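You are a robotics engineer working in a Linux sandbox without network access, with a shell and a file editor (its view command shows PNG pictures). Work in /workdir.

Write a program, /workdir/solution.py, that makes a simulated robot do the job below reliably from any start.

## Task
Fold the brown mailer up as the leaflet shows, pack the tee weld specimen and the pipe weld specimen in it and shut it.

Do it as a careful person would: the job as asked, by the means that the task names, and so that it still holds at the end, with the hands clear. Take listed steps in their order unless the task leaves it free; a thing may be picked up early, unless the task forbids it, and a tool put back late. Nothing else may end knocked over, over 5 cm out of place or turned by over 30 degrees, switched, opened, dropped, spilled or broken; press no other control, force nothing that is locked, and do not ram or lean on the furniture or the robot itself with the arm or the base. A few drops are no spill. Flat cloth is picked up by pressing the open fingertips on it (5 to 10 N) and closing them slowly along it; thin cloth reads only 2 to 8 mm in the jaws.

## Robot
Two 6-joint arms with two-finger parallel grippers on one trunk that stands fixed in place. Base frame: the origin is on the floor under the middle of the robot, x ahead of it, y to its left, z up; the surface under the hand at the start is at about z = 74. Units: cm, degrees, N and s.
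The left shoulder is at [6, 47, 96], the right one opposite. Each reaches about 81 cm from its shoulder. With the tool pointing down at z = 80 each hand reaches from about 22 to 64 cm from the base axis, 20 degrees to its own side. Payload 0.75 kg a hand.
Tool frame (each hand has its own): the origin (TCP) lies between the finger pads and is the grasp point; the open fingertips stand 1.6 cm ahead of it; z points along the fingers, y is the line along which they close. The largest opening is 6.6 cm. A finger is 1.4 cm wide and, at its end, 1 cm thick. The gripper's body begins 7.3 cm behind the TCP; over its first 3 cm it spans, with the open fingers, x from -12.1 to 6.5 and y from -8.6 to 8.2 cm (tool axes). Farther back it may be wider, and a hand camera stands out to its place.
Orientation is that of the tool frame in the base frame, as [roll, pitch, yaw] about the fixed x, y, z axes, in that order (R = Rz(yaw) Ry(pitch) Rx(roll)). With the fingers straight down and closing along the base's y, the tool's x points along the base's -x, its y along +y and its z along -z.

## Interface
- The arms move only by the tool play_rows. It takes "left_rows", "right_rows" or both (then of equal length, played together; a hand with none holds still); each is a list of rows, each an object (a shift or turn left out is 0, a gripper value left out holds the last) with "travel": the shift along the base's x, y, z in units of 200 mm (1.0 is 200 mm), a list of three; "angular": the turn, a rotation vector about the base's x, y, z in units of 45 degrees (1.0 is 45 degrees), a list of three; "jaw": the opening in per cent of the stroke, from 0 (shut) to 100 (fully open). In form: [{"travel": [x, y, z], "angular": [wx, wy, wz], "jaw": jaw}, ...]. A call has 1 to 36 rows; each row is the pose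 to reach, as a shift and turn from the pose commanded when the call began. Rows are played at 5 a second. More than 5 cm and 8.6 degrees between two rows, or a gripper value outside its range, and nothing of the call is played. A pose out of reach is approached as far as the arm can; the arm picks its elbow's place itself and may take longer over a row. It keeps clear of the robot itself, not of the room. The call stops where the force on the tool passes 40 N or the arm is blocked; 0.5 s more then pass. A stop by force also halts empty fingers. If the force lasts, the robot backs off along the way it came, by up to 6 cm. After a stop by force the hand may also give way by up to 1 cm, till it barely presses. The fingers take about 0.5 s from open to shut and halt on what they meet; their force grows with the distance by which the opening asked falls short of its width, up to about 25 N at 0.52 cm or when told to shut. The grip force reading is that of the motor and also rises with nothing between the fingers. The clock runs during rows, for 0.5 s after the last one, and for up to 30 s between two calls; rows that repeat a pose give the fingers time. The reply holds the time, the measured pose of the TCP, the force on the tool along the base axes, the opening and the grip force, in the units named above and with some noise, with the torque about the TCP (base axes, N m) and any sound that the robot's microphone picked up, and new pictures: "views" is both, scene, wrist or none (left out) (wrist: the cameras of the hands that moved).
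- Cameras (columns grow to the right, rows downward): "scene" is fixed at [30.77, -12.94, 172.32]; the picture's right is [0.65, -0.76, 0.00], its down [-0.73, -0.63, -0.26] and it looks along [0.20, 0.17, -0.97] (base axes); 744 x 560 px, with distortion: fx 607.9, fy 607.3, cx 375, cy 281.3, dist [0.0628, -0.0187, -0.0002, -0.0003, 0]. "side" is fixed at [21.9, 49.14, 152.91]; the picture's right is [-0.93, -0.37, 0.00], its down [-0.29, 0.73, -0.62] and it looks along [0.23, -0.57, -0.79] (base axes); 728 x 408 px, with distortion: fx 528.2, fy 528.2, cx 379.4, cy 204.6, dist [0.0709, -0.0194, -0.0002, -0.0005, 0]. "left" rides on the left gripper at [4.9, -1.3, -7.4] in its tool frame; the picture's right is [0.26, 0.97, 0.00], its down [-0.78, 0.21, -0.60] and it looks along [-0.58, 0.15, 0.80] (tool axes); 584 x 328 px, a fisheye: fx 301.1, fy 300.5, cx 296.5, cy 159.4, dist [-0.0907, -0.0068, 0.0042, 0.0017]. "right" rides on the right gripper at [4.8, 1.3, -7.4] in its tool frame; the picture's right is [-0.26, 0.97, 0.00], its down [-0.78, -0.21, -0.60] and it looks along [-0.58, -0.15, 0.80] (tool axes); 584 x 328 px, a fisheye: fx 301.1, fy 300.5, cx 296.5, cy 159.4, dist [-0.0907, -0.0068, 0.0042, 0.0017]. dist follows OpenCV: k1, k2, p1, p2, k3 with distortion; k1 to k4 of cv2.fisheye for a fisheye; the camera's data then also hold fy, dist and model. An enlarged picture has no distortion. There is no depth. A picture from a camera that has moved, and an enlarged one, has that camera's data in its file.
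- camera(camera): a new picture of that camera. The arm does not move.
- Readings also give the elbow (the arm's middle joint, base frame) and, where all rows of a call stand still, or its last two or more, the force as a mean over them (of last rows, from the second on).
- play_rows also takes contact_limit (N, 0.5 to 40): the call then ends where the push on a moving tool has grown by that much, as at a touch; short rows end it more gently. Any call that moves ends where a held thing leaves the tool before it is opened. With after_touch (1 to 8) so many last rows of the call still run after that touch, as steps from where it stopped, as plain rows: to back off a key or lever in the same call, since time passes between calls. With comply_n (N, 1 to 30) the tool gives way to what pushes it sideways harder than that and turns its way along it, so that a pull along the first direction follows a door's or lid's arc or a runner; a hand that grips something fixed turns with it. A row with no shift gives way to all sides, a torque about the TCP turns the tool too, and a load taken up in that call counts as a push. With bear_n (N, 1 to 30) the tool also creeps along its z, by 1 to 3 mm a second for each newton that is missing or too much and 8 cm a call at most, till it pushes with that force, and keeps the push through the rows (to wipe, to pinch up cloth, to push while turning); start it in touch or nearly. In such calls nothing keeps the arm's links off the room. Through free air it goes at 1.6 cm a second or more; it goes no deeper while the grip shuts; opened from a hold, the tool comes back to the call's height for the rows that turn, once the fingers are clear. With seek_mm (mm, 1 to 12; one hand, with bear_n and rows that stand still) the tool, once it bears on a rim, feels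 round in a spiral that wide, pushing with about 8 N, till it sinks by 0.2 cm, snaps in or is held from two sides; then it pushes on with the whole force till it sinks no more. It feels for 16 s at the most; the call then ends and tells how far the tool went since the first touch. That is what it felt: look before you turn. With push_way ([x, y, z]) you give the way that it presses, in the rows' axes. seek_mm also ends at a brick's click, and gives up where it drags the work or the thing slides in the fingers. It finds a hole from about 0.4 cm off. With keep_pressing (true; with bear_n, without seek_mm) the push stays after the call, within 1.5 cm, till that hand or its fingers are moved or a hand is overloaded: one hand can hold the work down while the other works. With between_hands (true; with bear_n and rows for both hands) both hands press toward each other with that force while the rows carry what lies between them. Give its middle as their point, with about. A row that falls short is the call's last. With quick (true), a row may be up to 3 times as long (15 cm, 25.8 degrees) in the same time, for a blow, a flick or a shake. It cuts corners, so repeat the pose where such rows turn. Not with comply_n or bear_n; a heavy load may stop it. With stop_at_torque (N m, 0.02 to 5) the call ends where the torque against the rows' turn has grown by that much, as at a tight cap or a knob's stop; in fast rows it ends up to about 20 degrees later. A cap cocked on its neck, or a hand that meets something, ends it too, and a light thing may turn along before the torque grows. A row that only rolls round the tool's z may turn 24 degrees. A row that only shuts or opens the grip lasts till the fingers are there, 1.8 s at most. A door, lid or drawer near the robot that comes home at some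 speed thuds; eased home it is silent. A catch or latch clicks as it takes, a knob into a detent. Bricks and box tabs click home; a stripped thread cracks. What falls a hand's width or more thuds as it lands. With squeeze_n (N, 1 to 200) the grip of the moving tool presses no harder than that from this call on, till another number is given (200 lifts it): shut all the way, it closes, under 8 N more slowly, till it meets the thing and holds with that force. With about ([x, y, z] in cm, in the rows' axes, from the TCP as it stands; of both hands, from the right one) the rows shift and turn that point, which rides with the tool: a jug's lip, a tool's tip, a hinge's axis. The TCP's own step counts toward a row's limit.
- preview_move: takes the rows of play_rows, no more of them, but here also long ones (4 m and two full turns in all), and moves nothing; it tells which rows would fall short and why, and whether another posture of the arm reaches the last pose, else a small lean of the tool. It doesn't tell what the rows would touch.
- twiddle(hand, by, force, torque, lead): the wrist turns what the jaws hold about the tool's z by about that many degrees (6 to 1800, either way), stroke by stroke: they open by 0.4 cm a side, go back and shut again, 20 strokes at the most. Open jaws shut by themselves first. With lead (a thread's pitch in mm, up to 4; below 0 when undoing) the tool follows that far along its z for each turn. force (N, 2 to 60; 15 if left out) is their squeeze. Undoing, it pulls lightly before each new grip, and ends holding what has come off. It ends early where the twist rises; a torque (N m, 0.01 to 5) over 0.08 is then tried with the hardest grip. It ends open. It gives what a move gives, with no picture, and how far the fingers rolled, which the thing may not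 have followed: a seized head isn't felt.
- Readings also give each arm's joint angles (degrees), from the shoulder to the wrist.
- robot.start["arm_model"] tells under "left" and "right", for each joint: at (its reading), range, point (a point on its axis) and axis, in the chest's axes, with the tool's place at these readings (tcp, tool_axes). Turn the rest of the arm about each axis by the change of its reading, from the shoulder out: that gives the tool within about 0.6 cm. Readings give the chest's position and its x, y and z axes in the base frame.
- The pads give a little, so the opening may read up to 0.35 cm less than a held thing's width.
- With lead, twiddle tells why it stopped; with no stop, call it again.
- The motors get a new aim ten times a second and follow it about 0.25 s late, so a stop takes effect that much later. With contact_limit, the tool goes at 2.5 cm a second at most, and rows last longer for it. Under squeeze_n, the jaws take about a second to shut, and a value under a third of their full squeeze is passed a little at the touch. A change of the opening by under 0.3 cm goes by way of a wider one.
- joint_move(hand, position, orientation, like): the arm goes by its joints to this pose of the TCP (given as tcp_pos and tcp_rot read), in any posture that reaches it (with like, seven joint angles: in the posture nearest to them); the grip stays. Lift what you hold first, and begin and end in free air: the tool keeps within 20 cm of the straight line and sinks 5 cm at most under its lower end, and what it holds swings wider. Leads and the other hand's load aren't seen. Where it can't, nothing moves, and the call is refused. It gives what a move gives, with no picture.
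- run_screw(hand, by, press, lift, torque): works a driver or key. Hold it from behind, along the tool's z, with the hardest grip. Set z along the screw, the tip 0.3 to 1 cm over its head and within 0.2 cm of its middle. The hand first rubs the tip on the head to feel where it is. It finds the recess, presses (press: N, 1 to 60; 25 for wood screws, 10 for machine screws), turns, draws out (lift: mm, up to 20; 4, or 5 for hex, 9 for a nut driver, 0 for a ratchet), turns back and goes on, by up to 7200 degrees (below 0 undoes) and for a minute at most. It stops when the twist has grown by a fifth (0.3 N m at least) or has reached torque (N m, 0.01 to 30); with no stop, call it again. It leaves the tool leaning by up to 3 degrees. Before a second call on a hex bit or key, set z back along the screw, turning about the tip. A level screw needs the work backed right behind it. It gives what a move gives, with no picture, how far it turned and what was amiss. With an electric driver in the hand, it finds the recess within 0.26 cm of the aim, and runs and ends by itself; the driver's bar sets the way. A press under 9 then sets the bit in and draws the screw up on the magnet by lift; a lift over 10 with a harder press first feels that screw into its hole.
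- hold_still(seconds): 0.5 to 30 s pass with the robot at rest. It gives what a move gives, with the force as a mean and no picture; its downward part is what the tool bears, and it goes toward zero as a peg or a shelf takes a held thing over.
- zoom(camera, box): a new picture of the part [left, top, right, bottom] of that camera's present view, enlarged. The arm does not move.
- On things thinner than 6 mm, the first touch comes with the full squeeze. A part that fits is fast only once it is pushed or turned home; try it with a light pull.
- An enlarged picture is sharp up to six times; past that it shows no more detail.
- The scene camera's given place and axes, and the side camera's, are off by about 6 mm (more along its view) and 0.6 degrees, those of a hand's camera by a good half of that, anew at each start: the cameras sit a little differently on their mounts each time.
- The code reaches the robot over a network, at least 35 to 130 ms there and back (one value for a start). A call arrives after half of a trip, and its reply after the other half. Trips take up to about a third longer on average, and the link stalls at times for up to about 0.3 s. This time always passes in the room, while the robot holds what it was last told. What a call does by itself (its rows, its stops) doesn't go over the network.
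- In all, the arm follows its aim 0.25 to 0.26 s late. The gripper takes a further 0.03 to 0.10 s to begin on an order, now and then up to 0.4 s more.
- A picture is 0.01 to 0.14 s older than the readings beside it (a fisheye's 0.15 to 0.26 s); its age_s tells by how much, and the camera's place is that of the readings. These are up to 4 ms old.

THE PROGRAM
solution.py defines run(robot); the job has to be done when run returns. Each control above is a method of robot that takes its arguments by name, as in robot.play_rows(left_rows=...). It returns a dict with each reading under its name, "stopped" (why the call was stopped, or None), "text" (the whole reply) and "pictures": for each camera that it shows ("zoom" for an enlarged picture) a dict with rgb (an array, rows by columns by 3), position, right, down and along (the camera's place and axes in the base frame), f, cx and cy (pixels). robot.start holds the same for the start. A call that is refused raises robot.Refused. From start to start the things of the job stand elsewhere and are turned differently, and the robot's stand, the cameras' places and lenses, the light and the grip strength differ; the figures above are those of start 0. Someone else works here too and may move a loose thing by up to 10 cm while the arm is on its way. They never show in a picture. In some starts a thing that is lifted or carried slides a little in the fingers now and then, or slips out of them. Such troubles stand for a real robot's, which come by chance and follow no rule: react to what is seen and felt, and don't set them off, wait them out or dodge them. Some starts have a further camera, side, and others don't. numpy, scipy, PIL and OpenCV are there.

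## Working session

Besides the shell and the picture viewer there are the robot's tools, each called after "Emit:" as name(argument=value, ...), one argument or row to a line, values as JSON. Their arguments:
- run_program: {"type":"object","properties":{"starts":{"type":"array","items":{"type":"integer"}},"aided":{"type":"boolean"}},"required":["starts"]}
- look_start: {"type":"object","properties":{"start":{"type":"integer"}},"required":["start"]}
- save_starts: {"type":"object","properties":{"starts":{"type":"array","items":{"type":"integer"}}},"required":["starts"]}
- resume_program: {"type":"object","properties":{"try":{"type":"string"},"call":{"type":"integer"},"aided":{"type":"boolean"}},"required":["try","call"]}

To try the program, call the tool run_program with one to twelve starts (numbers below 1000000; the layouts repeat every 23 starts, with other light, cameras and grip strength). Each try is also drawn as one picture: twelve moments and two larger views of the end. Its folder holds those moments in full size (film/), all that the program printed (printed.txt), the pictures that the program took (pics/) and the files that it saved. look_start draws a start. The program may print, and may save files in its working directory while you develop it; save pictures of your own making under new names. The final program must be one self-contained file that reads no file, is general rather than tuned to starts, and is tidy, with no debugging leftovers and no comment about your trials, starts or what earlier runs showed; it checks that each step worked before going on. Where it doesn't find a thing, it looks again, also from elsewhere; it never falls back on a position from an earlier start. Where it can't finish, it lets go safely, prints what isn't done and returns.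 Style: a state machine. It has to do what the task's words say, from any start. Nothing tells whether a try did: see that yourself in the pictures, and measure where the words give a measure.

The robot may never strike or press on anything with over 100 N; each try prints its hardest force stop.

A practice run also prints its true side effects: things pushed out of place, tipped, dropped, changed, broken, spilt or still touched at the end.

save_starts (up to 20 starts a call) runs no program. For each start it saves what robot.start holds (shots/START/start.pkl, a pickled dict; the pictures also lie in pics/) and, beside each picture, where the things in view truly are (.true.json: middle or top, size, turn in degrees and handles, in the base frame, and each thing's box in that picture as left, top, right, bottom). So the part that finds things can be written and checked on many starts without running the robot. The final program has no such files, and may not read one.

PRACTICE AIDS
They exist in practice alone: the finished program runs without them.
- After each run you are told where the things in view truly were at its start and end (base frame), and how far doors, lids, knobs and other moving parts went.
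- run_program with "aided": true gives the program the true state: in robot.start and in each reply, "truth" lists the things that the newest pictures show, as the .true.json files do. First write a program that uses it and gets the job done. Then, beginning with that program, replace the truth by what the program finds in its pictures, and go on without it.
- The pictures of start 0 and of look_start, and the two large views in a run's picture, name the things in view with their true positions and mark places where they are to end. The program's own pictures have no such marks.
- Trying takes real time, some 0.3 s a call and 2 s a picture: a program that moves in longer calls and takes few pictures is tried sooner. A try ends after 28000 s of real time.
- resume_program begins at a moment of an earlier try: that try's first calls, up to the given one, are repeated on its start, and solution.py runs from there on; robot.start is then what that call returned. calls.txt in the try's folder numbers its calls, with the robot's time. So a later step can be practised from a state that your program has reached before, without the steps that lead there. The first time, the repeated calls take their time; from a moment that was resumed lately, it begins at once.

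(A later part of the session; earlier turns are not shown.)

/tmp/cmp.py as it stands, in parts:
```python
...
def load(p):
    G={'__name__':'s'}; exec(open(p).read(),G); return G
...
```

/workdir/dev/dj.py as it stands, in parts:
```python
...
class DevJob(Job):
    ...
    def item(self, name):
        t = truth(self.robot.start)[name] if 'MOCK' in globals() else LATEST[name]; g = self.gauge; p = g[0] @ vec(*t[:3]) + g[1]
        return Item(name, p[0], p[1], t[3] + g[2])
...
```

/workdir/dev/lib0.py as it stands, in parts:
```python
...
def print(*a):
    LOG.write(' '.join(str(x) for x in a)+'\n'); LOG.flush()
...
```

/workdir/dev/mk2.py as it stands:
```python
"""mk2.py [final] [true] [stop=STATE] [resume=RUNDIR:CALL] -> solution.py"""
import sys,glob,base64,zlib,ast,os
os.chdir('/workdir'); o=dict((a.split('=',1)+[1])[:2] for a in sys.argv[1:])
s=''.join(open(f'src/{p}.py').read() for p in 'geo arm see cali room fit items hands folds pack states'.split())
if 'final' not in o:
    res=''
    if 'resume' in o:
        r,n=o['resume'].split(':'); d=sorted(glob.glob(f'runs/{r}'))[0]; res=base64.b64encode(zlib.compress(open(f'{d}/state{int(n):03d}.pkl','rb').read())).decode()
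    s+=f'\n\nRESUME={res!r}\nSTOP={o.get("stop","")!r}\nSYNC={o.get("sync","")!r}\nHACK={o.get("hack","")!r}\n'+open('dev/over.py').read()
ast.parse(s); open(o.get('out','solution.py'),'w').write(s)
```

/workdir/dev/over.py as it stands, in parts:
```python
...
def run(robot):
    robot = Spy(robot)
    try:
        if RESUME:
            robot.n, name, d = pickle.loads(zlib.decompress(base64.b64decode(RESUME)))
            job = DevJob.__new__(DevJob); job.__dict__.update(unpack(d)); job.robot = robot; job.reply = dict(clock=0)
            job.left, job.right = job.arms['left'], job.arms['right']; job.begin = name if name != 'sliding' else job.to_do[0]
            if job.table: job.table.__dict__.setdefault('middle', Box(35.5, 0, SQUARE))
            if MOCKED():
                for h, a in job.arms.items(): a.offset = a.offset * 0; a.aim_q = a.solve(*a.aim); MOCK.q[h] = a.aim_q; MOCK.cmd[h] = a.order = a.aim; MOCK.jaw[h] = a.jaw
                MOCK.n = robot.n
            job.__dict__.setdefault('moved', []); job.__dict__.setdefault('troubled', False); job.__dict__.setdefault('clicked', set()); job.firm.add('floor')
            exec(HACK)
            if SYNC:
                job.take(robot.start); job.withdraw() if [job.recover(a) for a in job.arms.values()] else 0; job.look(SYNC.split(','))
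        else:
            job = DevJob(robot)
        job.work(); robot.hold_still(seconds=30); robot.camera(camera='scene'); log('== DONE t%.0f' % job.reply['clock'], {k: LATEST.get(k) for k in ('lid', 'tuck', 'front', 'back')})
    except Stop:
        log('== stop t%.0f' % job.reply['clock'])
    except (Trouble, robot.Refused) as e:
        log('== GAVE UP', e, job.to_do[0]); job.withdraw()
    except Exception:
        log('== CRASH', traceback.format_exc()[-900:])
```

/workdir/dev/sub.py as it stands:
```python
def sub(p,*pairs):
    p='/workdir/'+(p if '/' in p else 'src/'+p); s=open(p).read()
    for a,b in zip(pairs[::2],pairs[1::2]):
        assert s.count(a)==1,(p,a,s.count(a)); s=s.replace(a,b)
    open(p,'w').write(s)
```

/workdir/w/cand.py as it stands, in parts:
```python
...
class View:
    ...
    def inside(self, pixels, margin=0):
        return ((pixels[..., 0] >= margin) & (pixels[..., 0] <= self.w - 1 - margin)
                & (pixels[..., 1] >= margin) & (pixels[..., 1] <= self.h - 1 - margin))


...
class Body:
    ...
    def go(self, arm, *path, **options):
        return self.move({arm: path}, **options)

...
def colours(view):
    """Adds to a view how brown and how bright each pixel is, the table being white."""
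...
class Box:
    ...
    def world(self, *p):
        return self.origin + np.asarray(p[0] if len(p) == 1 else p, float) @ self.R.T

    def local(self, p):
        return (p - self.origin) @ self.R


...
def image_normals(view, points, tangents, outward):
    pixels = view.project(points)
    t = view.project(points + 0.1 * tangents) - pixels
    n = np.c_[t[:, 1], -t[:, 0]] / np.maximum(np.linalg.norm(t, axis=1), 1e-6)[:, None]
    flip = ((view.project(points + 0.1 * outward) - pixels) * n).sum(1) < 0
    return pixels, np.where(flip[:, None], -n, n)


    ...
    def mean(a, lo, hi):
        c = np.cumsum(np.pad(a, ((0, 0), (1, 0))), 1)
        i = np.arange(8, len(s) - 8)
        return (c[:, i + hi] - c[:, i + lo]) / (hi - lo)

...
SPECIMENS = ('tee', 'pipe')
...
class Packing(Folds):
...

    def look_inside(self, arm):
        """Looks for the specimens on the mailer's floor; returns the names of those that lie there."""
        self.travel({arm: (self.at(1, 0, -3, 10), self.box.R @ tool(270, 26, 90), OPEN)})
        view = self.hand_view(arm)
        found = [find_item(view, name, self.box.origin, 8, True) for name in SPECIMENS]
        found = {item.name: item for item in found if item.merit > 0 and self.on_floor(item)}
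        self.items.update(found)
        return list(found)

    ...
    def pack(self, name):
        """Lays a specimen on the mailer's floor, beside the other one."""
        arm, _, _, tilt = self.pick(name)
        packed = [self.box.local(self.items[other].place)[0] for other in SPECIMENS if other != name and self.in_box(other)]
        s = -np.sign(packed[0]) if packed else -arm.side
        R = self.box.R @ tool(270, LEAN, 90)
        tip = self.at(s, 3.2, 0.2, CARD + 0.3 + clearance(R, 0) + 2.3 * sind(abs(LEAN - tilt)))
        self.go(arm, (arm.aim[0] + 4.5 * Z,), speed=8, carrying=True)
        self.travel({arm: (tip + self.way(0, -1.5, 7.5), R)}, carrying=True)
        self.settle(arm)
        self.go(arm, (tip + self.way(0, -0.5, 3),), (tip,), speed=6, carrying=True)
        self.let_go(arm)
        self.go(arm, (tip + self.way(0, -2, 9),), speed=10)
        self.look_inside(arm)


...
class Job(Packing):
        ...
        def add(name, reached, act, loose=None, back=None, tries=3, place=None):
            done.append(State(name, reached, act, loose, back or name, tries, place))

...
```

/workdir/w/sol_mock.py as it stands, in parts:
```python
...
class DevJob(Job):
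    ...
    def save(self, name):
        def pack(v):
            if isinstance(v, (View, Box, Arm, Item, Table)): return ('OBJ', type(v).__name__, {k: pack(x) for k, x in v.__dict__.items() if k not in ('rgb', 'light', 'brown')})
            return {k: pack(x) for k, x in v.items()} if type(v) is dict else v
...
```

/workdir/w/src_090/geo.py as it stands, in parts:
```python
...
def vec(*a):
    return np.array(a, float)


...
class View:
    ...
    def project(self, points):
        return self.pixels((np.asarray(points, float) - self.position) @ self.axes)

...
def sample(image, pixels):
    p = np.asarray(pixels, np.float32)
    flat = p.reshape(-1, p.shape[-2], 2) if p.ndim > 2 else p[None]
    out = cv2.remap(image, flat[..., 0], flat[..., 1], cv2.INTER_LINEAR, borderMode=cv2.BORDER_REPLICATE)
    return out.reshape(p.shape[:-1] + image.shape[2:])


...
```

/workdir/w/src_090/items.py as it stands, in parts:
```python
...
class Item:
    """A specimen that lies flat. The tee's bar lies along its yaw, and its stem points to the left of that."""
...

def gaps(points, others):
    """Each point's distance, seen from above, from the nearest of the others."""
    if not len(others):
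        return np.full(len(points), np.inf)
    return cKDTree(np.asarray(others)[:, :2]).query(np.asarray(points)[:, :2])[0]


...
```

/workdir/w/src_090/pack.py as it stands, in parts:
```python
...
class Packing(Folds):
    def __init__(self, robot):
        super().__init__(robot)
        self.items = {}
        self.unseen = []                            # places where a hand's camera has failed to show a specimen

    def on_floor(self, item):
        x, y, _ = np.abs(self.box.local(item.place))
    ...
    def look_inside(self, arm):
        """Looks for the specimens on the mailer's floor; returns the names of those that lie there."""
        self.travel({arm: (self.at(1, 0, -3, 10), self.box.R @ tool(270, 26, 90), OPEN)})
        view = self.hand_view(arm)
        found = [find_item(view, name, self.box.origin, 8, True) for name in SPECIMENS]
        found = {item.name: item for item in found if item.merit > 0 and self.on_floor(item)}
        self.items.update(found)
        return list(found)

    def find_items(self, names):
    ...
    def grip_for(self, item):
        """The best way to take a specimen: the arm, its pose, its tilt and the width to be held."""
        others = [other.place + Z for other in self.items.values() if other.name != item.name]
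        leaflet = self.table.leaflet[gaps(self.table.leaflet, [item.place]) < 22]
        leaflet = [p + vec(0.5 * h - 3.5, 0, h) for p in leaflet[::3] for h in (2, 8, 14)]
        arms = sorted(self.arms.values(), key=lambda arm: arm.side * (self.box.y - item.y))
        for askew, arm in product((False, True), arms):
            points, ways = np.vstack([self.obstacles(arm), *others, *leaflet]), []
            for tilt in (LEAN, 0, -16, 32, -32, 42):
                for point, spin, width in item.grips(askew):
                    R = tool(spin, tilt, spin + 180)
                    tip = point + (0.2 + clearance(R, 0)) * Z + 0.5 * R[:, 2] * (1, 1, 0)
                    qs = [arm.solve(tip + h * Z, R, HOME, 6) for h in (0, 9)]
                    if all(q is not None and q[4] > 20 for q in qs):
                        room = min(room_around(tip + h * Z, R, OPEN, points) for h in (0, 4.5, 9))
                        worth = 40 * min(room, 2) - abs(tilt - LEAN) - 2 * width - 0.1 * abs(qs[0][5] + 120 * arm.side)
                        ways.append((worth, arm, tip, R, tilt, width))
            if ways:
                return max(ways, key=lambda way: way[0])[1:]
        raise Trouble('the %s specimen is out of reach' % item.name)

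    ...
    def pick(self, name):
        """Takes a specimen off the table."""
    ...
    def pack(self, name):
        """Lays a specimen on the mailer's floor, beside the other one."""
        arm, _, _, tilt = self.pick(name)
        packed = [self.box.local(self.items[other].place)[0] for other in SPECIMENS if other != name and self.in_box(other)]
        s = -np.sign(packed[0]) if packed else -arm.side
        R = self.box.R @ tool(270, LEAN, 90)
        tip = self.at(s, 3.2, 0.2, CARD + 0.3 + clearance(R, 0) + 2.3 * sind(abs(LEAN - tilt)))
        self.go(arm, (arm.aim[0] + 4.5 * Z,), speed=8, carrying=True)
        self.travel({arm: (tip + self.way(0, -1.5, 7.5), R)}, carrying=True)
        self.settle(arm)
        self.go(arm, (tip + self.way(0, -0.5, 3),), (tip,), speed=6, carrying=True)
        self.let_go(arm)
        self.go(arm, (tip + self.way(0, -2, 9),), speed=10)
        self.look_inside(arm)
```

```bash
cd /workdir; cat > /tmp/e.py <<'E'
exec(open('dev/sub.py').read())
sub('items.py','''def gaps(points, others):
''','''def find_lump(view, box, known):
    """The place of something grey in the mailer beside the known specimens, or None.

    The fingers are left out: they reach in from the rim.
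    """
    grid = box.world(np.mgrid[-10:10:0.2, -5:5:0.2, 1:2][..., 0].transpose(1, 2, 0))
    labels = cv2.connectedComponents((sample(view.brown, view.project(grid)) < 0.4).astype(np.uint8))[1]
    points = grid[~np.isin(labels, np.r_[0, labels[0], labels[-1], labels[:, 0], labels[:, -1]])]
    points = points[gaps(points, known) > 3.6]
    return points.mean(0) if 0.04 * len(points) > 2.5 else None


def gaps(points, others):
''')
E
python3 /tmp/e.py; python3 dev/mk2.py final out=w/cand.py; grep -n "class View" -A22 src/geo.py | cut -d- -f2-
cat > dev/t_lump.py <<'E'
import glob,pickle,json,numpy as np,cv2
G={'__name__':'s'}; exec(open('/workdir/w/cand.py').read().replace("return points.mean(0) if 0.04 * len(points) > 2.5 else None","return (points.mean(0) if len(points) else None), 0.04 * len(points)"),G); globals().update({k:v for k,v in G.items() if not k.startswith('__')})
false,true=[],{'tee':[],'pipe':[]}
for f in sorted(glob.glob('/workdir/runs/*/hand*.pkl')):
    d=pickle.load(open(f,'rb'))
    if d['caller']!='look_inside' or int(f.split('/')[3][:3])<60 or 'rgb' not in d['views'][0]: continue
    v=object.__new__(View); v.__dict__.update(d['views'][0]); colours(v); b=object.__new__(Box); b.__dict__.update(d['box'])
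    P={n:vec(*d['truth'][n][:2],74) for n in SPECIMENS if n in d['truth']}; P={n:p for n,p in P.items() if np.all(np.abs(b.local(p)[:2])<(8,4.5))}
    false.append((find_lump(v,b,list(P.values()))[1],f[14:]))
    for n in P: true[n].append((find_lump(v,b,[p for k,p in P.items() if k!=n])[1],f[14:]))
print(len(false),'false',[(round(a,1),f) for a,f in sorted(false)[-4:]])
for n in true: print(n,len(true[n]),np.percentile([a for a,_ in true[n]],(5,50,95)),[(round(a,1),f) for a,f in sorted(true[n])[:4]])
E
OMP_NUM_THREADS=1 python3 dev/t_lump.py
```

```text
69:class View:
    """A picture with its camera; the pose (position, axes) may be corrected."""

    def __init__(self, picture):
        self.rgb = picture['rgb']
        self.h, self.w = self.rgb.shape[:2]
        self.position = vec(*picture['position'])
        axes = np.array([picture['right'], picture['down'], picture['along']], float).T
        u, _, vt = np.linalg.svd(axes)
        self.axes = u @ vt
        self.f = vec(picture['f'], picture.get('fy') or picture['f'])
        self.c = vec(picture['cx'], picture['cy'])
        self.fisheye = picture.get('model') == 'fisheye'
        self.dist = picture.get('dist')

    def pixels(self, d):
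        """Pixels of points given in the camera's axes."""
        k = self.dist
        if self.fisheye:
            r = np.maximum(np.hypot(d[..., 0], d[..., 1]), 1e-9)
            t = np.minimum(np.arctan2(r, d[..., 2]), 1.7)
            t2 = t * t
            s = t * (1 + t2 * (k[0] + t2 * (k[1] + t2 * (k[2] + t2 * k[3])))) / r
155 false [(0.2, '084_start309/hand383.pkl'), (0.3, '069_start144/hand396.pkl'), (0.4, '066_start129/hand410.pkl'), (0.4, '066_start136/hand471.pkl')]
tee 145 [0.    8.12  8.992] [(0.0, '065_start103/hand388.pkl'), (0.0, '065_start107/hand384.pkl'), (0.0, '065_start92/hand371.pkl'), (0.0, '065_start93/hand449.pkl')]
pipe 71 [0.   5.88 6.36] [(0.0, '066_start129/hand433.pkl'), (0.0, '075_start204/hand377.pkl'), (0.0, '084_start306/hand434.pkl'), (0.0, '084_start311/hand384.pkl')]
```

```bash
cd /workdir; cat >> dev/t_lump.py <<'E'
for n in true: print(n,sum(a<2.5 for a,_ in true[n]),'under 2.5')
ims=[]
for a,f in sorted(true['tee'])[:4]+sorted(true['pipe'])[:2]:
    d=pickle.load(open('/workdir/runs/'+f,'rb')); v=object.__new__(View); v.__dict__.update(d['views'][0]); colours(v); b=object.__new__(Box); b.__dict__.update(d['box'])
    grid=b.world(np.mgrid[-10:10:0.05,-5:5:0.05,1:2][...,0].transpose(2,1,0)[::-1]); px=v.project(grid)
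    ims.append(np.hstack([sample(v.rgb,px)[...,::-1],np.repeat((sample(v.brown,px)<0.4)[...,None]*np.uint8(255),3,2)]))
cv2.imwrite('/workdir/w/a.png',np.vstack([np.hstack(ims[i:i+2]) for i in (0,2,4)]))
E
OMP_NUM_THREADS=1 python3 dev/t_lump.py
```

```text
155 false [(0.2, '084_start309/hand383.pkl'), (0.3, '069_start144/hand396.pkl'), (0.4, '066_start129/hand410.pkl'), (0.4, '066_start136/hand471.pkl')]
tee 145 [0.    8.12  8.992] [(0.0, '065_start103/hand388.pkl'), (0.0, '065_start107/hand384.pkl'), (0.0, '065_start92/hand371.pkl'), (0.0, '065_start93/hand449.pkl')]
pipe 71 [0.   5.88 6.36] [(0.0, '066_start129/hand433.pkl'), (0.0, '075_start204/hand377.pkl'), (0.0, '084_start306/hand434.pkl'), (0.0, '084_start311/hand384.pkl')]
tee 31 under 2.5
pipe 10 under 2.5
```

View /workdir/w/a.png

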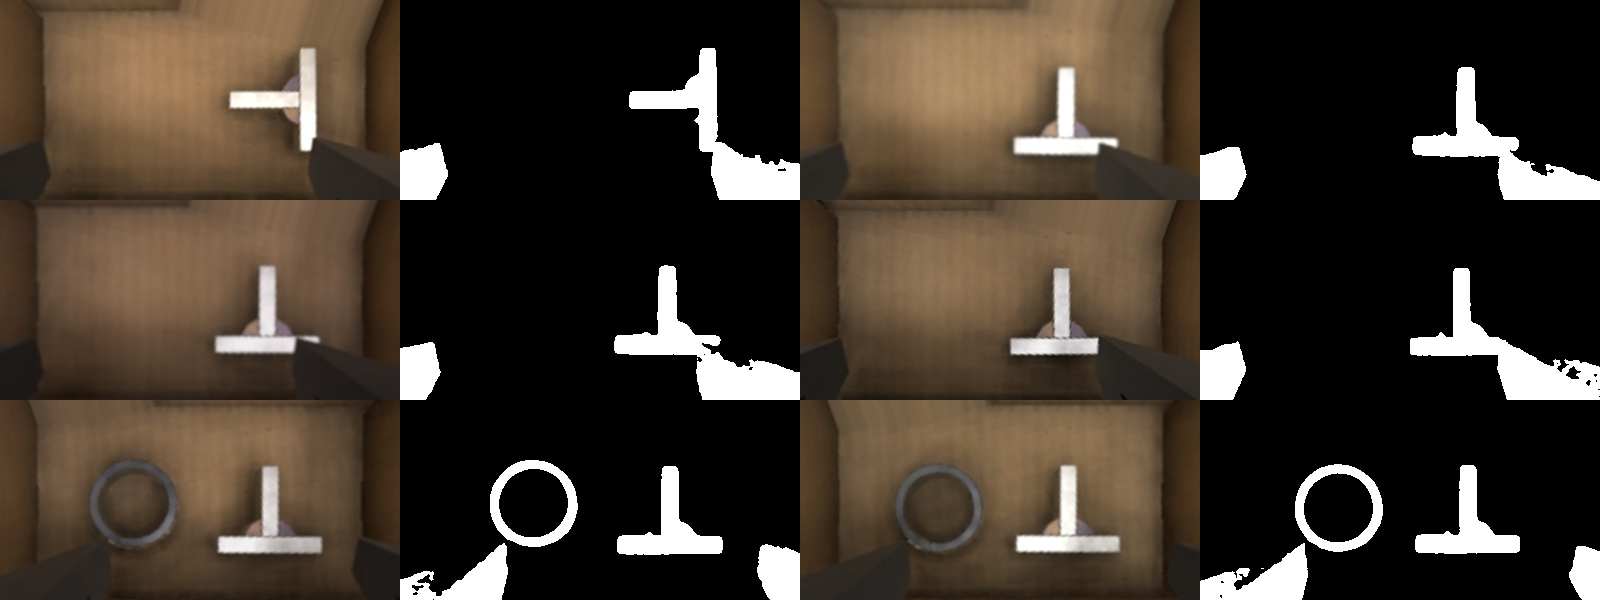

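```bash
cd /workdir; cat > /tmp/e.py <<'E'
exec(open('dev/sub.py').read())
s=open('src/items.py').read()
a=s.index('def find_lump('); b=s.index('def gaps(')
open('src/items.py','w').write(s[:a]+'''def find_lump(view, box, known):
    """The place of something grey in the mailer beside the known specimens, or None. The fingers hide the floor's front."""
    points = box.world(np.mgrid[-7.6:7.7:0.2, -1.2:4.5:0.2, 1:2].reshape(3, -1).T)
    points = points[(sample(view.brown, view.project(points)) < 0.4) & (gaps(points, known) > 3.6)]
    return points.mean(0) if 0.04 * len(points) > 2.0 else None


'''+s[b:])
sub('pack.py','''        """Looks for the specimens on the mailer's floor; returns the names of those that lie there."""
''','''        """Looks for the specimens on the mailer's floor; returns the names of those that are there.

        One that has been brought here and does not lie flat shows only as something grey.
        """
''','''        self.items.update(found)
        return list(found)
''','''        missing = [name for name in SPECIMENS if name in self.brought and name not in found]
        lump = find_lump(view, self.box, [item.place for item in found.values()])
        if missing and lump is not None:
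            found[missing[0]] = Item(missing[0], *lump[:2])
        self.items.update(found)
        return list(found)
''','''        self.unseen = []                            # places where a hand's camera has failed to show a specimen
''','''        self.unseen = []                            # places where a hand's camera has failed to show a specimen
        self.brought = set()                        # the specimens that have been carried toward the mailer
''','''        arm, _, _, tilt = self.pick(name)
''','''        arm, _, _, tilt = self.pick(name)
        self.brought.add(name)
''','''        """The best way to take a specimen: the arm, its pose, its tilt and the width to be held."""
''','''        """The best way to take a specimen: the arm, its pose, its tilt and the width to be held.

        A wide grip is preferred: it passes through the tee's middle, whereas the tee can swing on its stem.
        """
''','- 2 * width -','+ 6 * width -')
E
python3 /tmp/e.py; python3 dev/mk2.py final out=w/cand.py; sed -i 's/0.04 \* len(points) > 2.5 else None"/0.04 * len(points) > 2.0 else None"/; s/a<2.5/a<2.0/' dev/t_lump.py
cat >> dev/t_lump.py <<'E'
E
OMP_NUM_THREADS=1 python3 dev/t_lump.py
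```

```text
155 false [(0.0, '089_start403/hand440.pkl'), (0.0, '089_start403/hand467.pkl'), (0.7, '066_start124/hand359.pkl'), (1.6, '066_start131/hand391.pkl')]
tee 145 [2.28 7.08 8.4 ] [(1.8, '075_start209/hand376.pkl'), (1.9, '089_start402/hand481.pkl'), (2.0, '075_start209/hand406.pkl'), (2.1, '069_start140/hand379.pkl')]
pipe 71 [3.48 3.88 4.48] [(3.3, '084_start305/hand429.pkl'), (3.4, '089_start403/hand467.pkl'), (3.4, '075_start209/hand406.pkl'), (3.4, '089_start402/hand481.pkl')]
tee 2 under 2.5
pipe 0 under 2.5
```

```bash
cd /workdir; python3 - <<'E'
s=open('dev/t_lump.py').read().replace("sorted(true['tee'])[:4]+sorted(true['pipe'])[:2]","sorted(false)[-2:]+sorted(true['tee'])[:4]")
open('dev/t_lump.py','w').write(s)
E
OMP_NUM_THREADS=1 python3 dev/t_lump.py >/dev/null
```

```text
(no output)
```

View /workdir/w/a.png

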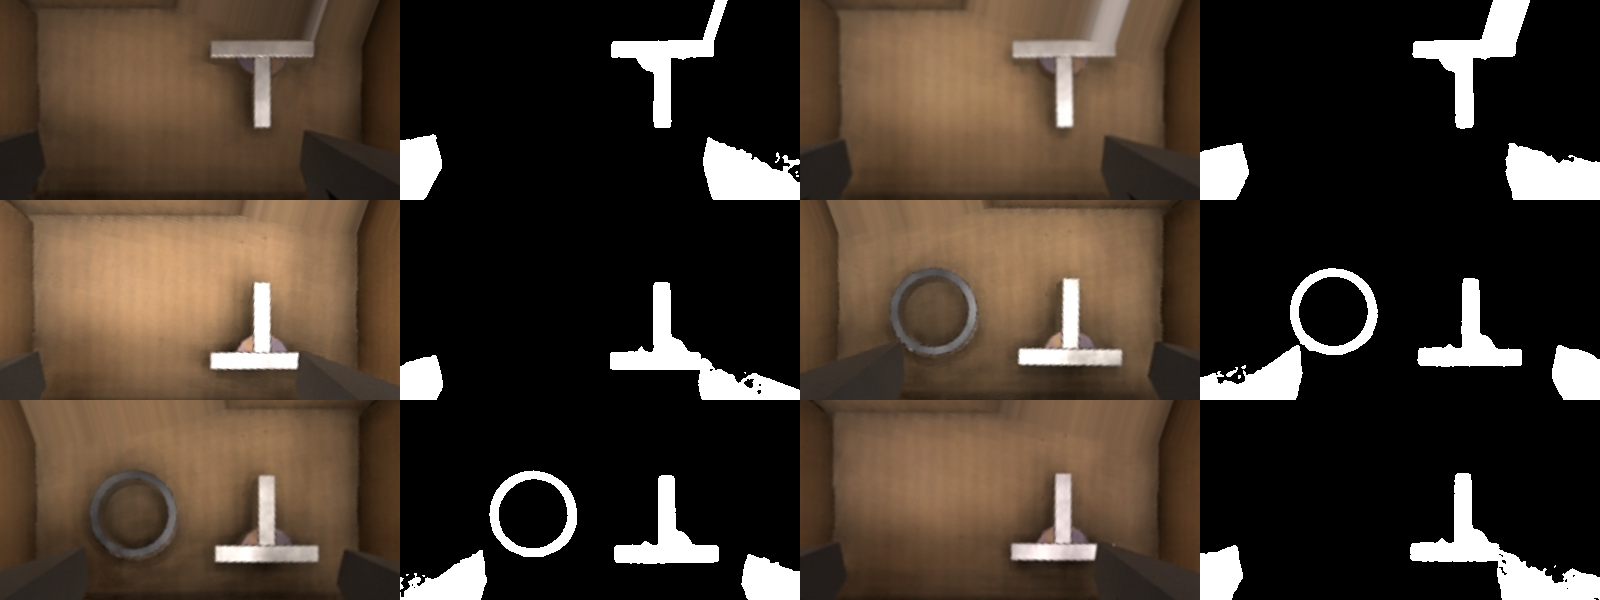

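```bash
cd /workdir; python3 - <<'E'
exec(open('dev/sub.py').read())
sub('items.py','''    points = points[(sample(view.brown, view.project(points)) < 0.4) & (gaps(points, known) > 3.6)]
''','''    pixels = view.project(points)
    points = points[view.inside(pixels) & (sample(view.brown, pixels) < 0.4) & (gaps(points, known) > 3.6)]
''')
sub('dev/over.py',"job.__dict__.setdefault('moved', []);","job.__dict__.setdefault('brought', set()); job.__dict__.setdefault('moved', []);")
E
python3 dev/mk2.py final out=w/cand.py; OMP_NUM_THREADS=1 python3 dev/t_lump.py | head -1
python3 dev/mk2.py; python3 - <<'E'
exec(open('/workdir/dev/sub.py').read())
sub('./solution.py','+ 6 * width','- 6 * width','''        self.go(arm, (arm.aim[0] + 4.5 * Z,), speed=8, carrying=True)
''','''        self.go(arm, (arm.aim[0] + 4.5 * Z,), speed=8, carrying=True)
        if name == 'tee' and self.tries['packing the tee specimen'] < 3:
            self.go(arm, (None, None, 0), hold=8, squeeze_n=1.5)
            self.go(arm, (None, None, 0), hold=3, squeeze_n=200)
''')
E
```

```text
155 false [(0.0, '089_start402/hand455.pkl'), (0.0, '089_start402/hand481.pkl'), (0.0, '089_start403/hand440.pkl'), (0.0, '089_start403/hand467.pkl')]
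```

Emit:
run_program(
  starts=[1025,414],
  aided=true,
)

```text
start 1025: the program ran to its end; ended at 1121 s after 504 calls; force stops 0; side effects: none; picture: runs/096_start1025/film.png
truly, at the start (base frame, cm): brown mailer middle [28.5, -14.4, 74.1], turned -96.0 degrees; tee weld specimen middle [36.3, -38.5, 74.8], turned -56.0 degrees; brown mailer inside top [28.9, -14.4, 74.3], turned -96.0 degrees; pipe weld specimen middle [54.8, 16.4, 74.8], turned 127.0 degrees; brown mailer left wall top middle [30.1, 1.1, 74.1], turned to -0.0 degrees (shut 90.0, open 0.0); brown mailer left back ear middle [37.6, -4.0, 74.1], turned to 0.0 degrees (shut 90.0, open 0.0); brown mailer left inner wall middle [30.4, 4.3, 74.1], turned to -0.0 degrees (shut 90.0, open 0.0); brown mailer left outer wall middle [29.7, -2.2, 74.1], turned to -0.0 degrees (shut 90.0, open 0.0); brown mailer left lid wing middle [45.5, -5.7, 74.1], turned to 0.0 degrees (shut 90.0, open 0.0); brown mailer left front ear middle [21.7, -2.4, 74.1], turned to -0.0 degrees (shut 90.0, open 0.0); brown mailer back wall middle [36.6, -15.2, 74.1], turned to -0.0 degrees (shut 90.0, open 0.0); brown mailer right inner wall middle [26.7, -33.1, 74.1], turned to -0.0 degrees (shut 90.0, open 0.0); brown mailer right back ear middle [35.3, -26.4, 74.1], turned to 0.0 degrees (shut 90.0, open 0.0); brown mailer right wall top middle [27.0, -29.9, 74.1], turned to -0.0 degrees (shut 90.0, open 0.0); brown mailer right outer wall middle [27.3, -26.6, 74.1], turned to -0.0 degrees (shut 90.0, open 0.0); brown mailer lid middle [44.5, -16.0, 74.1], turned to -0.0 degrees (shut 90.0, open 0.0)
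truly, at the end (base frame, cm): brown mailer middle [36.2, -0.2, 74.1], turned -89.0 degrees; tee weld specimen middle [35.7, -3.5, 75.1], turned 91.0 degrees; brown mailer inside top [36.6, -0.1, 74.3], turned -89.0 degrees; brown mailer left wall top middle [36.0, 8.9, 80.1], turned to 81.2 degrees (shut 90.0, open 0.0); brown mailer right wall top middle [36.4, -9.2, 80.1], turned to 83.0 degrees (shut 90.0, open 0.0); brown mailer left front ear middle [33.1, 8.8, 77.0], turned to 89.4 degrees (shut 90.0, open 0.0); brown mailer left outer wall middle [36.0, 9.2, 77.1], turned to 89.6 degrees (shut 90.0, open 0.0); brown mailer left inner wall middle [36.1, 8.5, 77.3], turned to 98.0 degrees (shut 90.0, open 0.0); brown mailer left lid wing middle [36.2, 8.0, 77.7], turned to 90.5 degrees (shut 90.0, open 0.0); brown mailer right front ear middle [33.4, -9.2, 77.0], turned to 89.4 degrees (shut 90.0, open 0.0); brown mailer right outer wall middle [36.4, -9.5, 77.1], turned to 89.6 degrees (shut 90.0, open 0.0); brown mailer left back ear middle [38.9, 8.9, 76.9], turned to 89.5 degrees (shut 90.0, open 0.0); brown mailer right lid wing middle [36.5, -8.4, 77.7], turned to 89.0 degrees (shut 90.0, open 0.0); brown mailer right inner wall middle [36.4, -8.8, 77.3], turned to 96.2 degrees (shut 90.0, open 0.0); brown mailer right back ear middle [39.2, -9.1, 76.9], turned to 89.5 degrees (shut 90.0, open 0.0); brown mailer lid middle [36.2, -0.2, 79.8], turned to 91.4 degrees (shut 90.0, open 0.0)
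truly, parts that move: brown mailer left wall top turns from 90 (shut) to 0 (open) degrees: -0 at the start, -0.8 to 98.9 on the way, 81.2 at the end; brown mailer left back ear turns from 90 (shut) to 0 (open) degrees: 0 at the start, -34.2 to 144.9 on the way, 89.5 at the end; brown mailer left inner wall turns from 90 (shut) to 0 (open) degrees: -0 at the start, -0 to 105.5 on the way, 98 at the end; brown mailer left outer wall turns from 90 (shut) to 0 (open) degrees: -0 at the start, -0.1 to 90.3 on the way, 89.6 at the end; brown mailer left lid wing turns from 90 (shut) to 0 (open) degrees: 0 at the start, 0 to 154.1 on the way, 90.5 at the end; brown mailer left front ear turns from 90 (shut) to 0 (open) degrees: -0 at the start, -38 to 151 on the way, 89.4 at the end; brown mailer back wall turns from 90 (shut) to 0 (open) degrees: -0 at the start, -0 to 149.4 on the way, 91.2 at the end; brown mailer right inner wall turns from 90 (shut) to 0 (open) degrees: -0 at the start, -0 to 109 on the way, 96.2 at the end

start 414: the program ran to its end; ended at 1108 s after 501 calls; force stops 0; side effects: none; picture: runs/096_start414/film.png
truly, at the start (base frame, cm): brown mailer middle [35.8, 0.3, 74.1], turned -89.0 degrees; tee weld specimen middle [47.6, -25.2, 74.8], turned -33.0 degrees; brown mailer inside top [36.2, 0.3, 74.3], turned -89.0 degrees; pipe weld specimen middle [61.1, 22.3, 74.8], turned 99.0 degrees; brown mailer left outer wall middle [35.6, 12.6, 74.1], turned to -0.0 degrees (shut 90.0, open 0.0); brown mailer left wall top middle [35.5, 15.9, 74.1], turned to -0.0 degrees (shut 90.0, open 0.0); brown mailer left front ear middle [27.7, 11.4, 74.1], turned to -0.0 degrees (shut 90.0, open 0.0); brown mailer left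 inner wall middle [35.5, 19.1, 74.1], turned to -0.0 degrees (shut 90.0, open 0.0); brown mailer left back ear middle [43.6, 11.7, 74.1], turned to 0.0 degrees (shut 90.0, open 0.0); brown mailer front wall middle [27.8, 0.1, 74.1], turned to -0.0 degrees (shut 90.0, open 0.0); brown mailer right front ear middle [28.1, -11.1, 74.1], turned to -0.0 degrees (shut 90.0, open 0.0); brown mailer back wall middle [44.0, 0.4, 74.1], turned to -0.0 degrees (shut 90.0, open 0.0); brown mailer right outer wall middle [36.1, -12.0, 74.1], turned to -0.0 degrees (shut 90.0, open 0.0); brown mailer right wall top middle [36.1, -15.3, 74.1], turned to -0.0 degrees (shut 90.0, open 0.0); brown mailer right inner wall middle [36.2, -18.5, 74.1], turned to 0.0 degrees (shut 90.0, open 0.0); brown mailer left lid wing middle [51.7, 10.9, 74.1], turned to 0.0 degrees (shut 90.0, open 0.0)
truly, at the end (base frame, cm): brown mailer middle [36.0, 0.1, 74.1], turned -88.0 degrees; tee weld specimen middle [35.3, -3.4, 75.1], turned -87.0 degrees; brown mailer inside top [36.4, 0.1, 74.3], turned -88.0 degrees; pipe weld specimen middle [34.9, 3.3, 75.1], turned 78.0 degrees; brown mailer left wall top middle [35.8, 9.1, 80.1], turned to 82.1 degrees (shut 90.0, open 0.0); brown mailer right wall top middle [36.2, -8.9, 80.1], turned to 82.4 degrees (shut 90.0, open 0.0); brown mailer left front ear middle [32.8, 9.0, 77.0], turned to 89.4 degrees (shut 90.0, open 0.0); brown mailer left outer wall middle [35.7, 9.4, 77.1], turned to 89.6 degrees (shut 90.0, open 0.0); brown mailer left inner wall middle [35.8, 8.7, 77.3], turned to 97.1 degrees (shut 90.0, open 0.0); brown mailer left lid wing middle [35.9, 8.1, 77.7], turned to 94.5 degrees (shut 90.0, open 0.0); brown mailer right front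 ear middle [33.3, -9.0, 77.0], turned to 89.4 degrees (shut 90.0, open 0.0); brown mailer right outer wall middle [36.3, -9.3, 77.1], turned to 89.6 degrees (shut 90.0, open 0.0); brown mailer left back ear middle [38.6, 9.2, 76.9], turned to 89.5 degrees (shut 90.0, open 0.0); brown mailer right lid wing middle [36.3, -8.1, 77.7], turned to 89.3 degrees (shut 90.0, open 0.0); brown mailer right inner wall middle [36.2, -8.6, 77.3], turned to 96.9 degrees (shut 90.0, open 0.0); brown mailer right back ear middle [39.1, -8.9, 76.9], turned to 89.5 degrees (shut 90.0, open 0.0)
truly, parts that move: brown mailer left outer wall turns from 90 (shut) to 0 (open) degrees: -0 at the start, -0.3 to 90.4 on the way, 89.6 at the end; brown mailer left wall top turns from 90 (shut) to 0 (open) degrees: -0 at the start, -0.8 to 99 on the way, 82.1 at the end; brown mailer left front ear turns from 90 (shut) to 0 (open) degrees: -0 at the start, -46.1 to 152.3 on the way, 89.4 at the end; brown mailer left inner wall turns from 90 (shut) to 0 (open) degrees: -0 at the start, -0 to 110.6 on the way, 97.1 at the end; brown mailer left back ear turns from 90 (shut) to 0 (open) degrees: 0 at the start, -33 to 146 on the way, 89.5 at the end; brown mailer front wall turns from 90 (shut) to 0 (open) degrees: -0 at the start, -0 to 153 on the way, 89.1 at the end; brown mailer right front ear turns from 90 (shut) to 0 (open) degrees: -0 at the start, -46.1 to 144.1 on the way, 89.4 at the end; brown mailer back wall turns from 90 (shut) to 0 (open) degrees: -0 at the start, -0 to 149.4 on the way, 91.2 at the end
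```

```bash
cd /workdir; cp w/solution_090.py solution.py; for d in runs/096_start*; do echo "## $d"; sed -n '/>> packing the tee/,/>> folding the right wing/p' $d/log.txt | grep -v 'hover\|look.travel' | cut -c1-150 | head -36; tail -1 $d/log.txt; done
```

```text
## runs/096_start1025
>> packing the tee specimen #347 t778
   grip tee right tilt 16 width 0.8
CLOSE #350 tee(36.5 -38.0 305) m0.13 err(-0.3 -0.1 0)
CLOSE #353 tee(36.5 -38.0 305) m0.08 err(-0.3 -0.1 0)
  pick #358 t792 r[37.7 2.4 0.4] e[0.1 -0.1 0.] g6.6 |
  pick #359 t795 r[37.6 2.3 0.3] e[0.1 -0.1 -0.1] g0.7 |
  pick #360 t796 r[37.6 2.2 3.4] e[0. -0.2 -0.] g0.7 | tee(36.1 -38.4 77.8 -55 0)
  pack #361 t797 r[37.5 2.4 7.7] e[-0. -0. -0.2] g0.7 | tee(36.2 -38.4 82.2 -55 0)
  pack #362 t800 r[37.5 2.4 7.8] e[-0.1 -0. -0.] g0.8 |
  pack #363 t801 r[37.5 2.5 7.9] e[-0.1 0. -0.] g0.7 |
  pack.travel #364 t807 r[3.3 -1.3 8.7] e[0.1 0. 0.4] g0.7 | tee(35.4 -3.9 83.3 86 0)
  pack #369 t814 r[3.2 0.1 0.8] e[0. -0.1 -0.] g0.7 | tee(36.8 -3.8 75.3 86 0)
  let_go #370 t816 r[3. 0.2 0.8] e[-0.2 0. 0.] g1.9 |
  pack #371 t817 r[2.8 -1.5 10.] e[-0.4 0.3 0.2] g1.9 |
  look_inside.travel #372 t818 r[-0.3 -3.1 10.] e[-0.3 -0.1 0.] g6.6 |
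INSIDE #374 tee(36.8 -3.3 88) m0.25 err(-0.1 -0.0 1)
LOOK #379 q[0.64] (36.6 -0.2 -93)  | err topL+13 innerL-12
>> packing the pipe specimen #379 t826
   grip pipe left tilt 16 width 4.2
CLOSE #382 pipe(52.1 23.1 0) m0.23 err(0.7 0.0 0)
CLOSE #385 pipe(52.1 23.1 0) m0.18 err(0.7 0.0 0)
  pick #390 t842 l[-24.2 14.1 0.6] e[-0. -0.1 0.2] g6.6 |
  pick #391 t845 l[-24.2 14.1 0.5] e[-0.1 -0.1 0.1] g4.1 | pipe(51.8 22.6 74.8 124 0)
  pick #392 t846 l[-24.4 14. 3.1] e[-0.2 -0.2 -0.3] g4.1 | pipe(51.7 22.7 77.4 124 1)
  pack #393 t847 l[-24.3 14. 7.8] e[-0.1 -0.1 -0.1] g4.1 | pipe(51.7 22.6 82.1 124 1)
  pack.travel #394 t850 l[-3.5 -1.5 8.] e[-0.3 -0.2 -0.3] g4.1 | pipe(34.8 3.0 82.3 106 0)
  pack #399 t857 l[-3.3 0.1 0.8] e[-0.1 -0.1 0.1] g4.1 | pipe(36.4 2.7 75.1 106 0)
  let_go #400 t859 l[-3.2 0.2 0.8] e[0. 0. -0.] g5.3 |
  pack #401 t861 l[-3.2 -1.7 9.8] e[-0. 0.1 0.] g5.3 |
  look_inside.travel #402 t862 l[0.2 -3.2 10.] e[0.2 -0.2 0.] g6.6 |
INSIDE #404 tee(36.8 -3.3 88) m0.24 err(-0.0 -0.1 1) pipe(36.3 3.2 0) m0.33 err(0.1 -0.1 0)
LOOK #409 q[0.64] (36.6 -0.1 -93)  | err topL+13 innerL-12
>> folding the right wing #409 t870
== DONE t1087 {'lid': 91.4, 'tuck': 88.1, 'front': 89.2, 'back': 91.2}
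## runs/096_start414
>> packing the tee specimen #322 t709
   grip tee right tilt 16 width 0.8
CLOSE #325 tee(47.8 -25.0 328) m0.14 err(-0.2 -0.0 0)
CLOSE #328 tee(47.9 -25.0 328) m0.11 err(-0.1 -0.0 0)
  pick #333 t729 r[24.7 9.5 0.3] e[0. -0.1 -0.1] g6.4 |
  pick #334 t731 r[24.7 9.5 0.3] e[-0. -0. -0.1] g0.7 |
  pick #335 t732 r[24.6 9.5 3.1] e[-0.1 -0. -0.3] g0.7 | tee(47.6 -25.1 77.6 -33 0)
  pack #336 t733 r[24.6 9.5 7.5] e[-0.1 -0.1 -0.4] g0.7 | tee(47.5 -25.1 82.0 -33 0)
  pack #337 t736 r[24.7 9.5 7.7] e[-0. -0. -0.2] g0.8 |
  pack #338 t737 r[24.7 9.5 7.7] e[-0. -0. -0.2] g0.7 |
  pack.travel #340 t749 r[3.3 -1.3 8.2] e[0.1 -0. -0.1] g0.7 | tee(35.7 -3.7 82.6 -88 2)
  pack #342 t752 r[3.4 0.3 0.9] e[0.2 0.1 0.1] g0.7 | tee(37.3 -3.8 75.3 -88 2)
  let_go #343 t753 r[3.3 0.5 0.9] e[0.1 0.3 0.1] g1.9 | tee(37.4 -3.7 75.1 -88 0)
  pack #344 t755 r[3.4 -1.6 9.7] e[0.2 0.2 -0.1] g1.9 |
  look_inside.travel #345 t756 r[-0. -2.9 10.1] e[-0. 0.1 0.1] g6.6 |
INSIDE #347 tee(37.4 -3.4 272) m0.24 err(-0.1 0.1 0)
LOOK #352 q[0.61] (37.8 -0.1 -88)  | err
>> packing the pipe specimen #352 t763
   grip pipe left tilt 16 width 4.2
CLOSE #355 pipe(54.0 27.1 0) m0.23 err(0.5 0.0 0)
CLOSE #358 pipe(54.1 27.1 0) m0.16 err(0.6 0.0 0)
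  pick #362 t779 l[-26.7 17.6 0.5] e[-0.1 0.1 0.1] g6.4 |
  pick #363 t781 l[-26.7 17.5 0.4] e[-0.1 0. 0.] g4.1 |
!! #364 stopped in row 3 (left hand): the held thing left the tool; the commanded pose is now the  []
  pick #365 t784 l[-26.7 17.5 3.4] e[0.1 0. 0.] g0.0 | pipe(53.5 26.8 74.8 92 0)
!! trouble: stopped in row 3 (left hand): the held thing left the tool; the commanded pose is now the measured o @ ['pack', 'pick']
  withdraw #366 t787 l[-26.4 15.5 13.] e[-0.1 0.2 -0.] g2.0 |
  withdraw #367 t789 r[24.9 -6.4 28.4] e[-0.1 0.2 0.2] g6.6 |
LOOK #372 q[0.63] (37.8 -0.1 -88)  | err
  look_inside.travel #373 t802 r[-0.1 -2.9 9.8] e[-0.1 0.1 -0.2] g6.6 |
INSIDE #375 tee(37.4 -3.5 272) m0.23 err(-0.2 0.1 0)
  find_items.travel #376 t810 l[-38.5 -6.2 18.] e[-0.1 0.1 0.] g6.6 r[37.5 -8.9 18.1] e[-0.1 0.3 0.1] g6.6 |
ITEMS #377 pipe(53.4 27.0 0) m0.33 err(-0.1 -0.1 0)
!! not reached: packing the pipe specimen
>> sliding #377 t810
  hold_wall #378 t814 r[2. -5.1 7.6] e[-0. 0.2 -0.] g4.0 |
== DONE t1075 {'lid': 91.5, 'tuck': 88.1, 'front': 89.1, 'back': 91.2}
```

```bash
cd /workdir; ls; ls w | tail -30; wc -l solution.py w/cand.py; diff solution.py w/cand.py
```

```text
dev
pics
runs
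shots
solution.py
src
start0
w
mock4
mock42
mock43
mock5
mock57
mock6
mock7
mock8
mock9
mr0.txt
mr1.txt
o1
o1.txt
o2
o2.txt
rect.png
s1.py
s2.py
sol_mock.py
solution_087.py
solution_090.py
solution_final_keep.py
src_075
src_084
src_086
src_090
t1.py
t2.py
t3.py
t4.py
  2120 solution.py
  2140 w/cand.py
  4260 total
1060a1061,1068
> def find_lump(view, box, known):
>     """The place of something grey in the mailer beside the known specimens, or None. The fingers hide the floor's front."""
>     points = box.world(np.mgrid[-7.6:7.7:0.2, -1.2:4.5:0.2, 1:2].reshape(3, -1).T)
>     pixels = view.project(points)
>     points = points[view.inside(pixels) & (sample(view.brown, pixels) < 0.4) & (gaps(points, known) > 3.6)]
>     return points.mean(0) if 0.04 * len(points) > 2.0 else None
> 
> 
1803a1812
>         self.brought = set()                        # the specimens that have been carried toward the mailer
1817c1826,1829
<         """Looks for the specimens on the mailer's floor; returns the names of those that lie there."""
---
>         """Looks for the specimens on the mailer's floor; returns the names of those that are there.
> 
>         One that has been brought here and does not lie flat shows only as something grey.
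>         """
1821a1834,1837
>         missing = [name for name in SPECIMENS if name in self.brought and name not in found]
>         lump = find_lump(view, self.box, [item.place for item in found.values()])
>         if missing and lump is not None:
>             found[missing[0]] = Item(missing[0], *lump[:2])
1856c1872,1875
<         """The best way to take a specimen: the arm, its pose, its tilt and the width to be held."""
---
>         """The best way to take a specimen: the arm, its pose, its tilt and the width to be held.
> 
>         A wide grip is preferred: it passes through the tee's middle, whereas the tee can swing on its stem.
>         """
1870c1889
<                         worth = 40 * min(room, 2) - abs(tilt - LEAN) - 2 * width - 0.1 * abs(qs[0][5] + 120 * arm.side)
---
>                         worth = 40 * min(room, 2) - abs(tilt - LEAN) + 6 * width - 0.1 * abs(qs[0][5] + 120 * arm.side)
1934a1954
>         self.brought.add(name)
```

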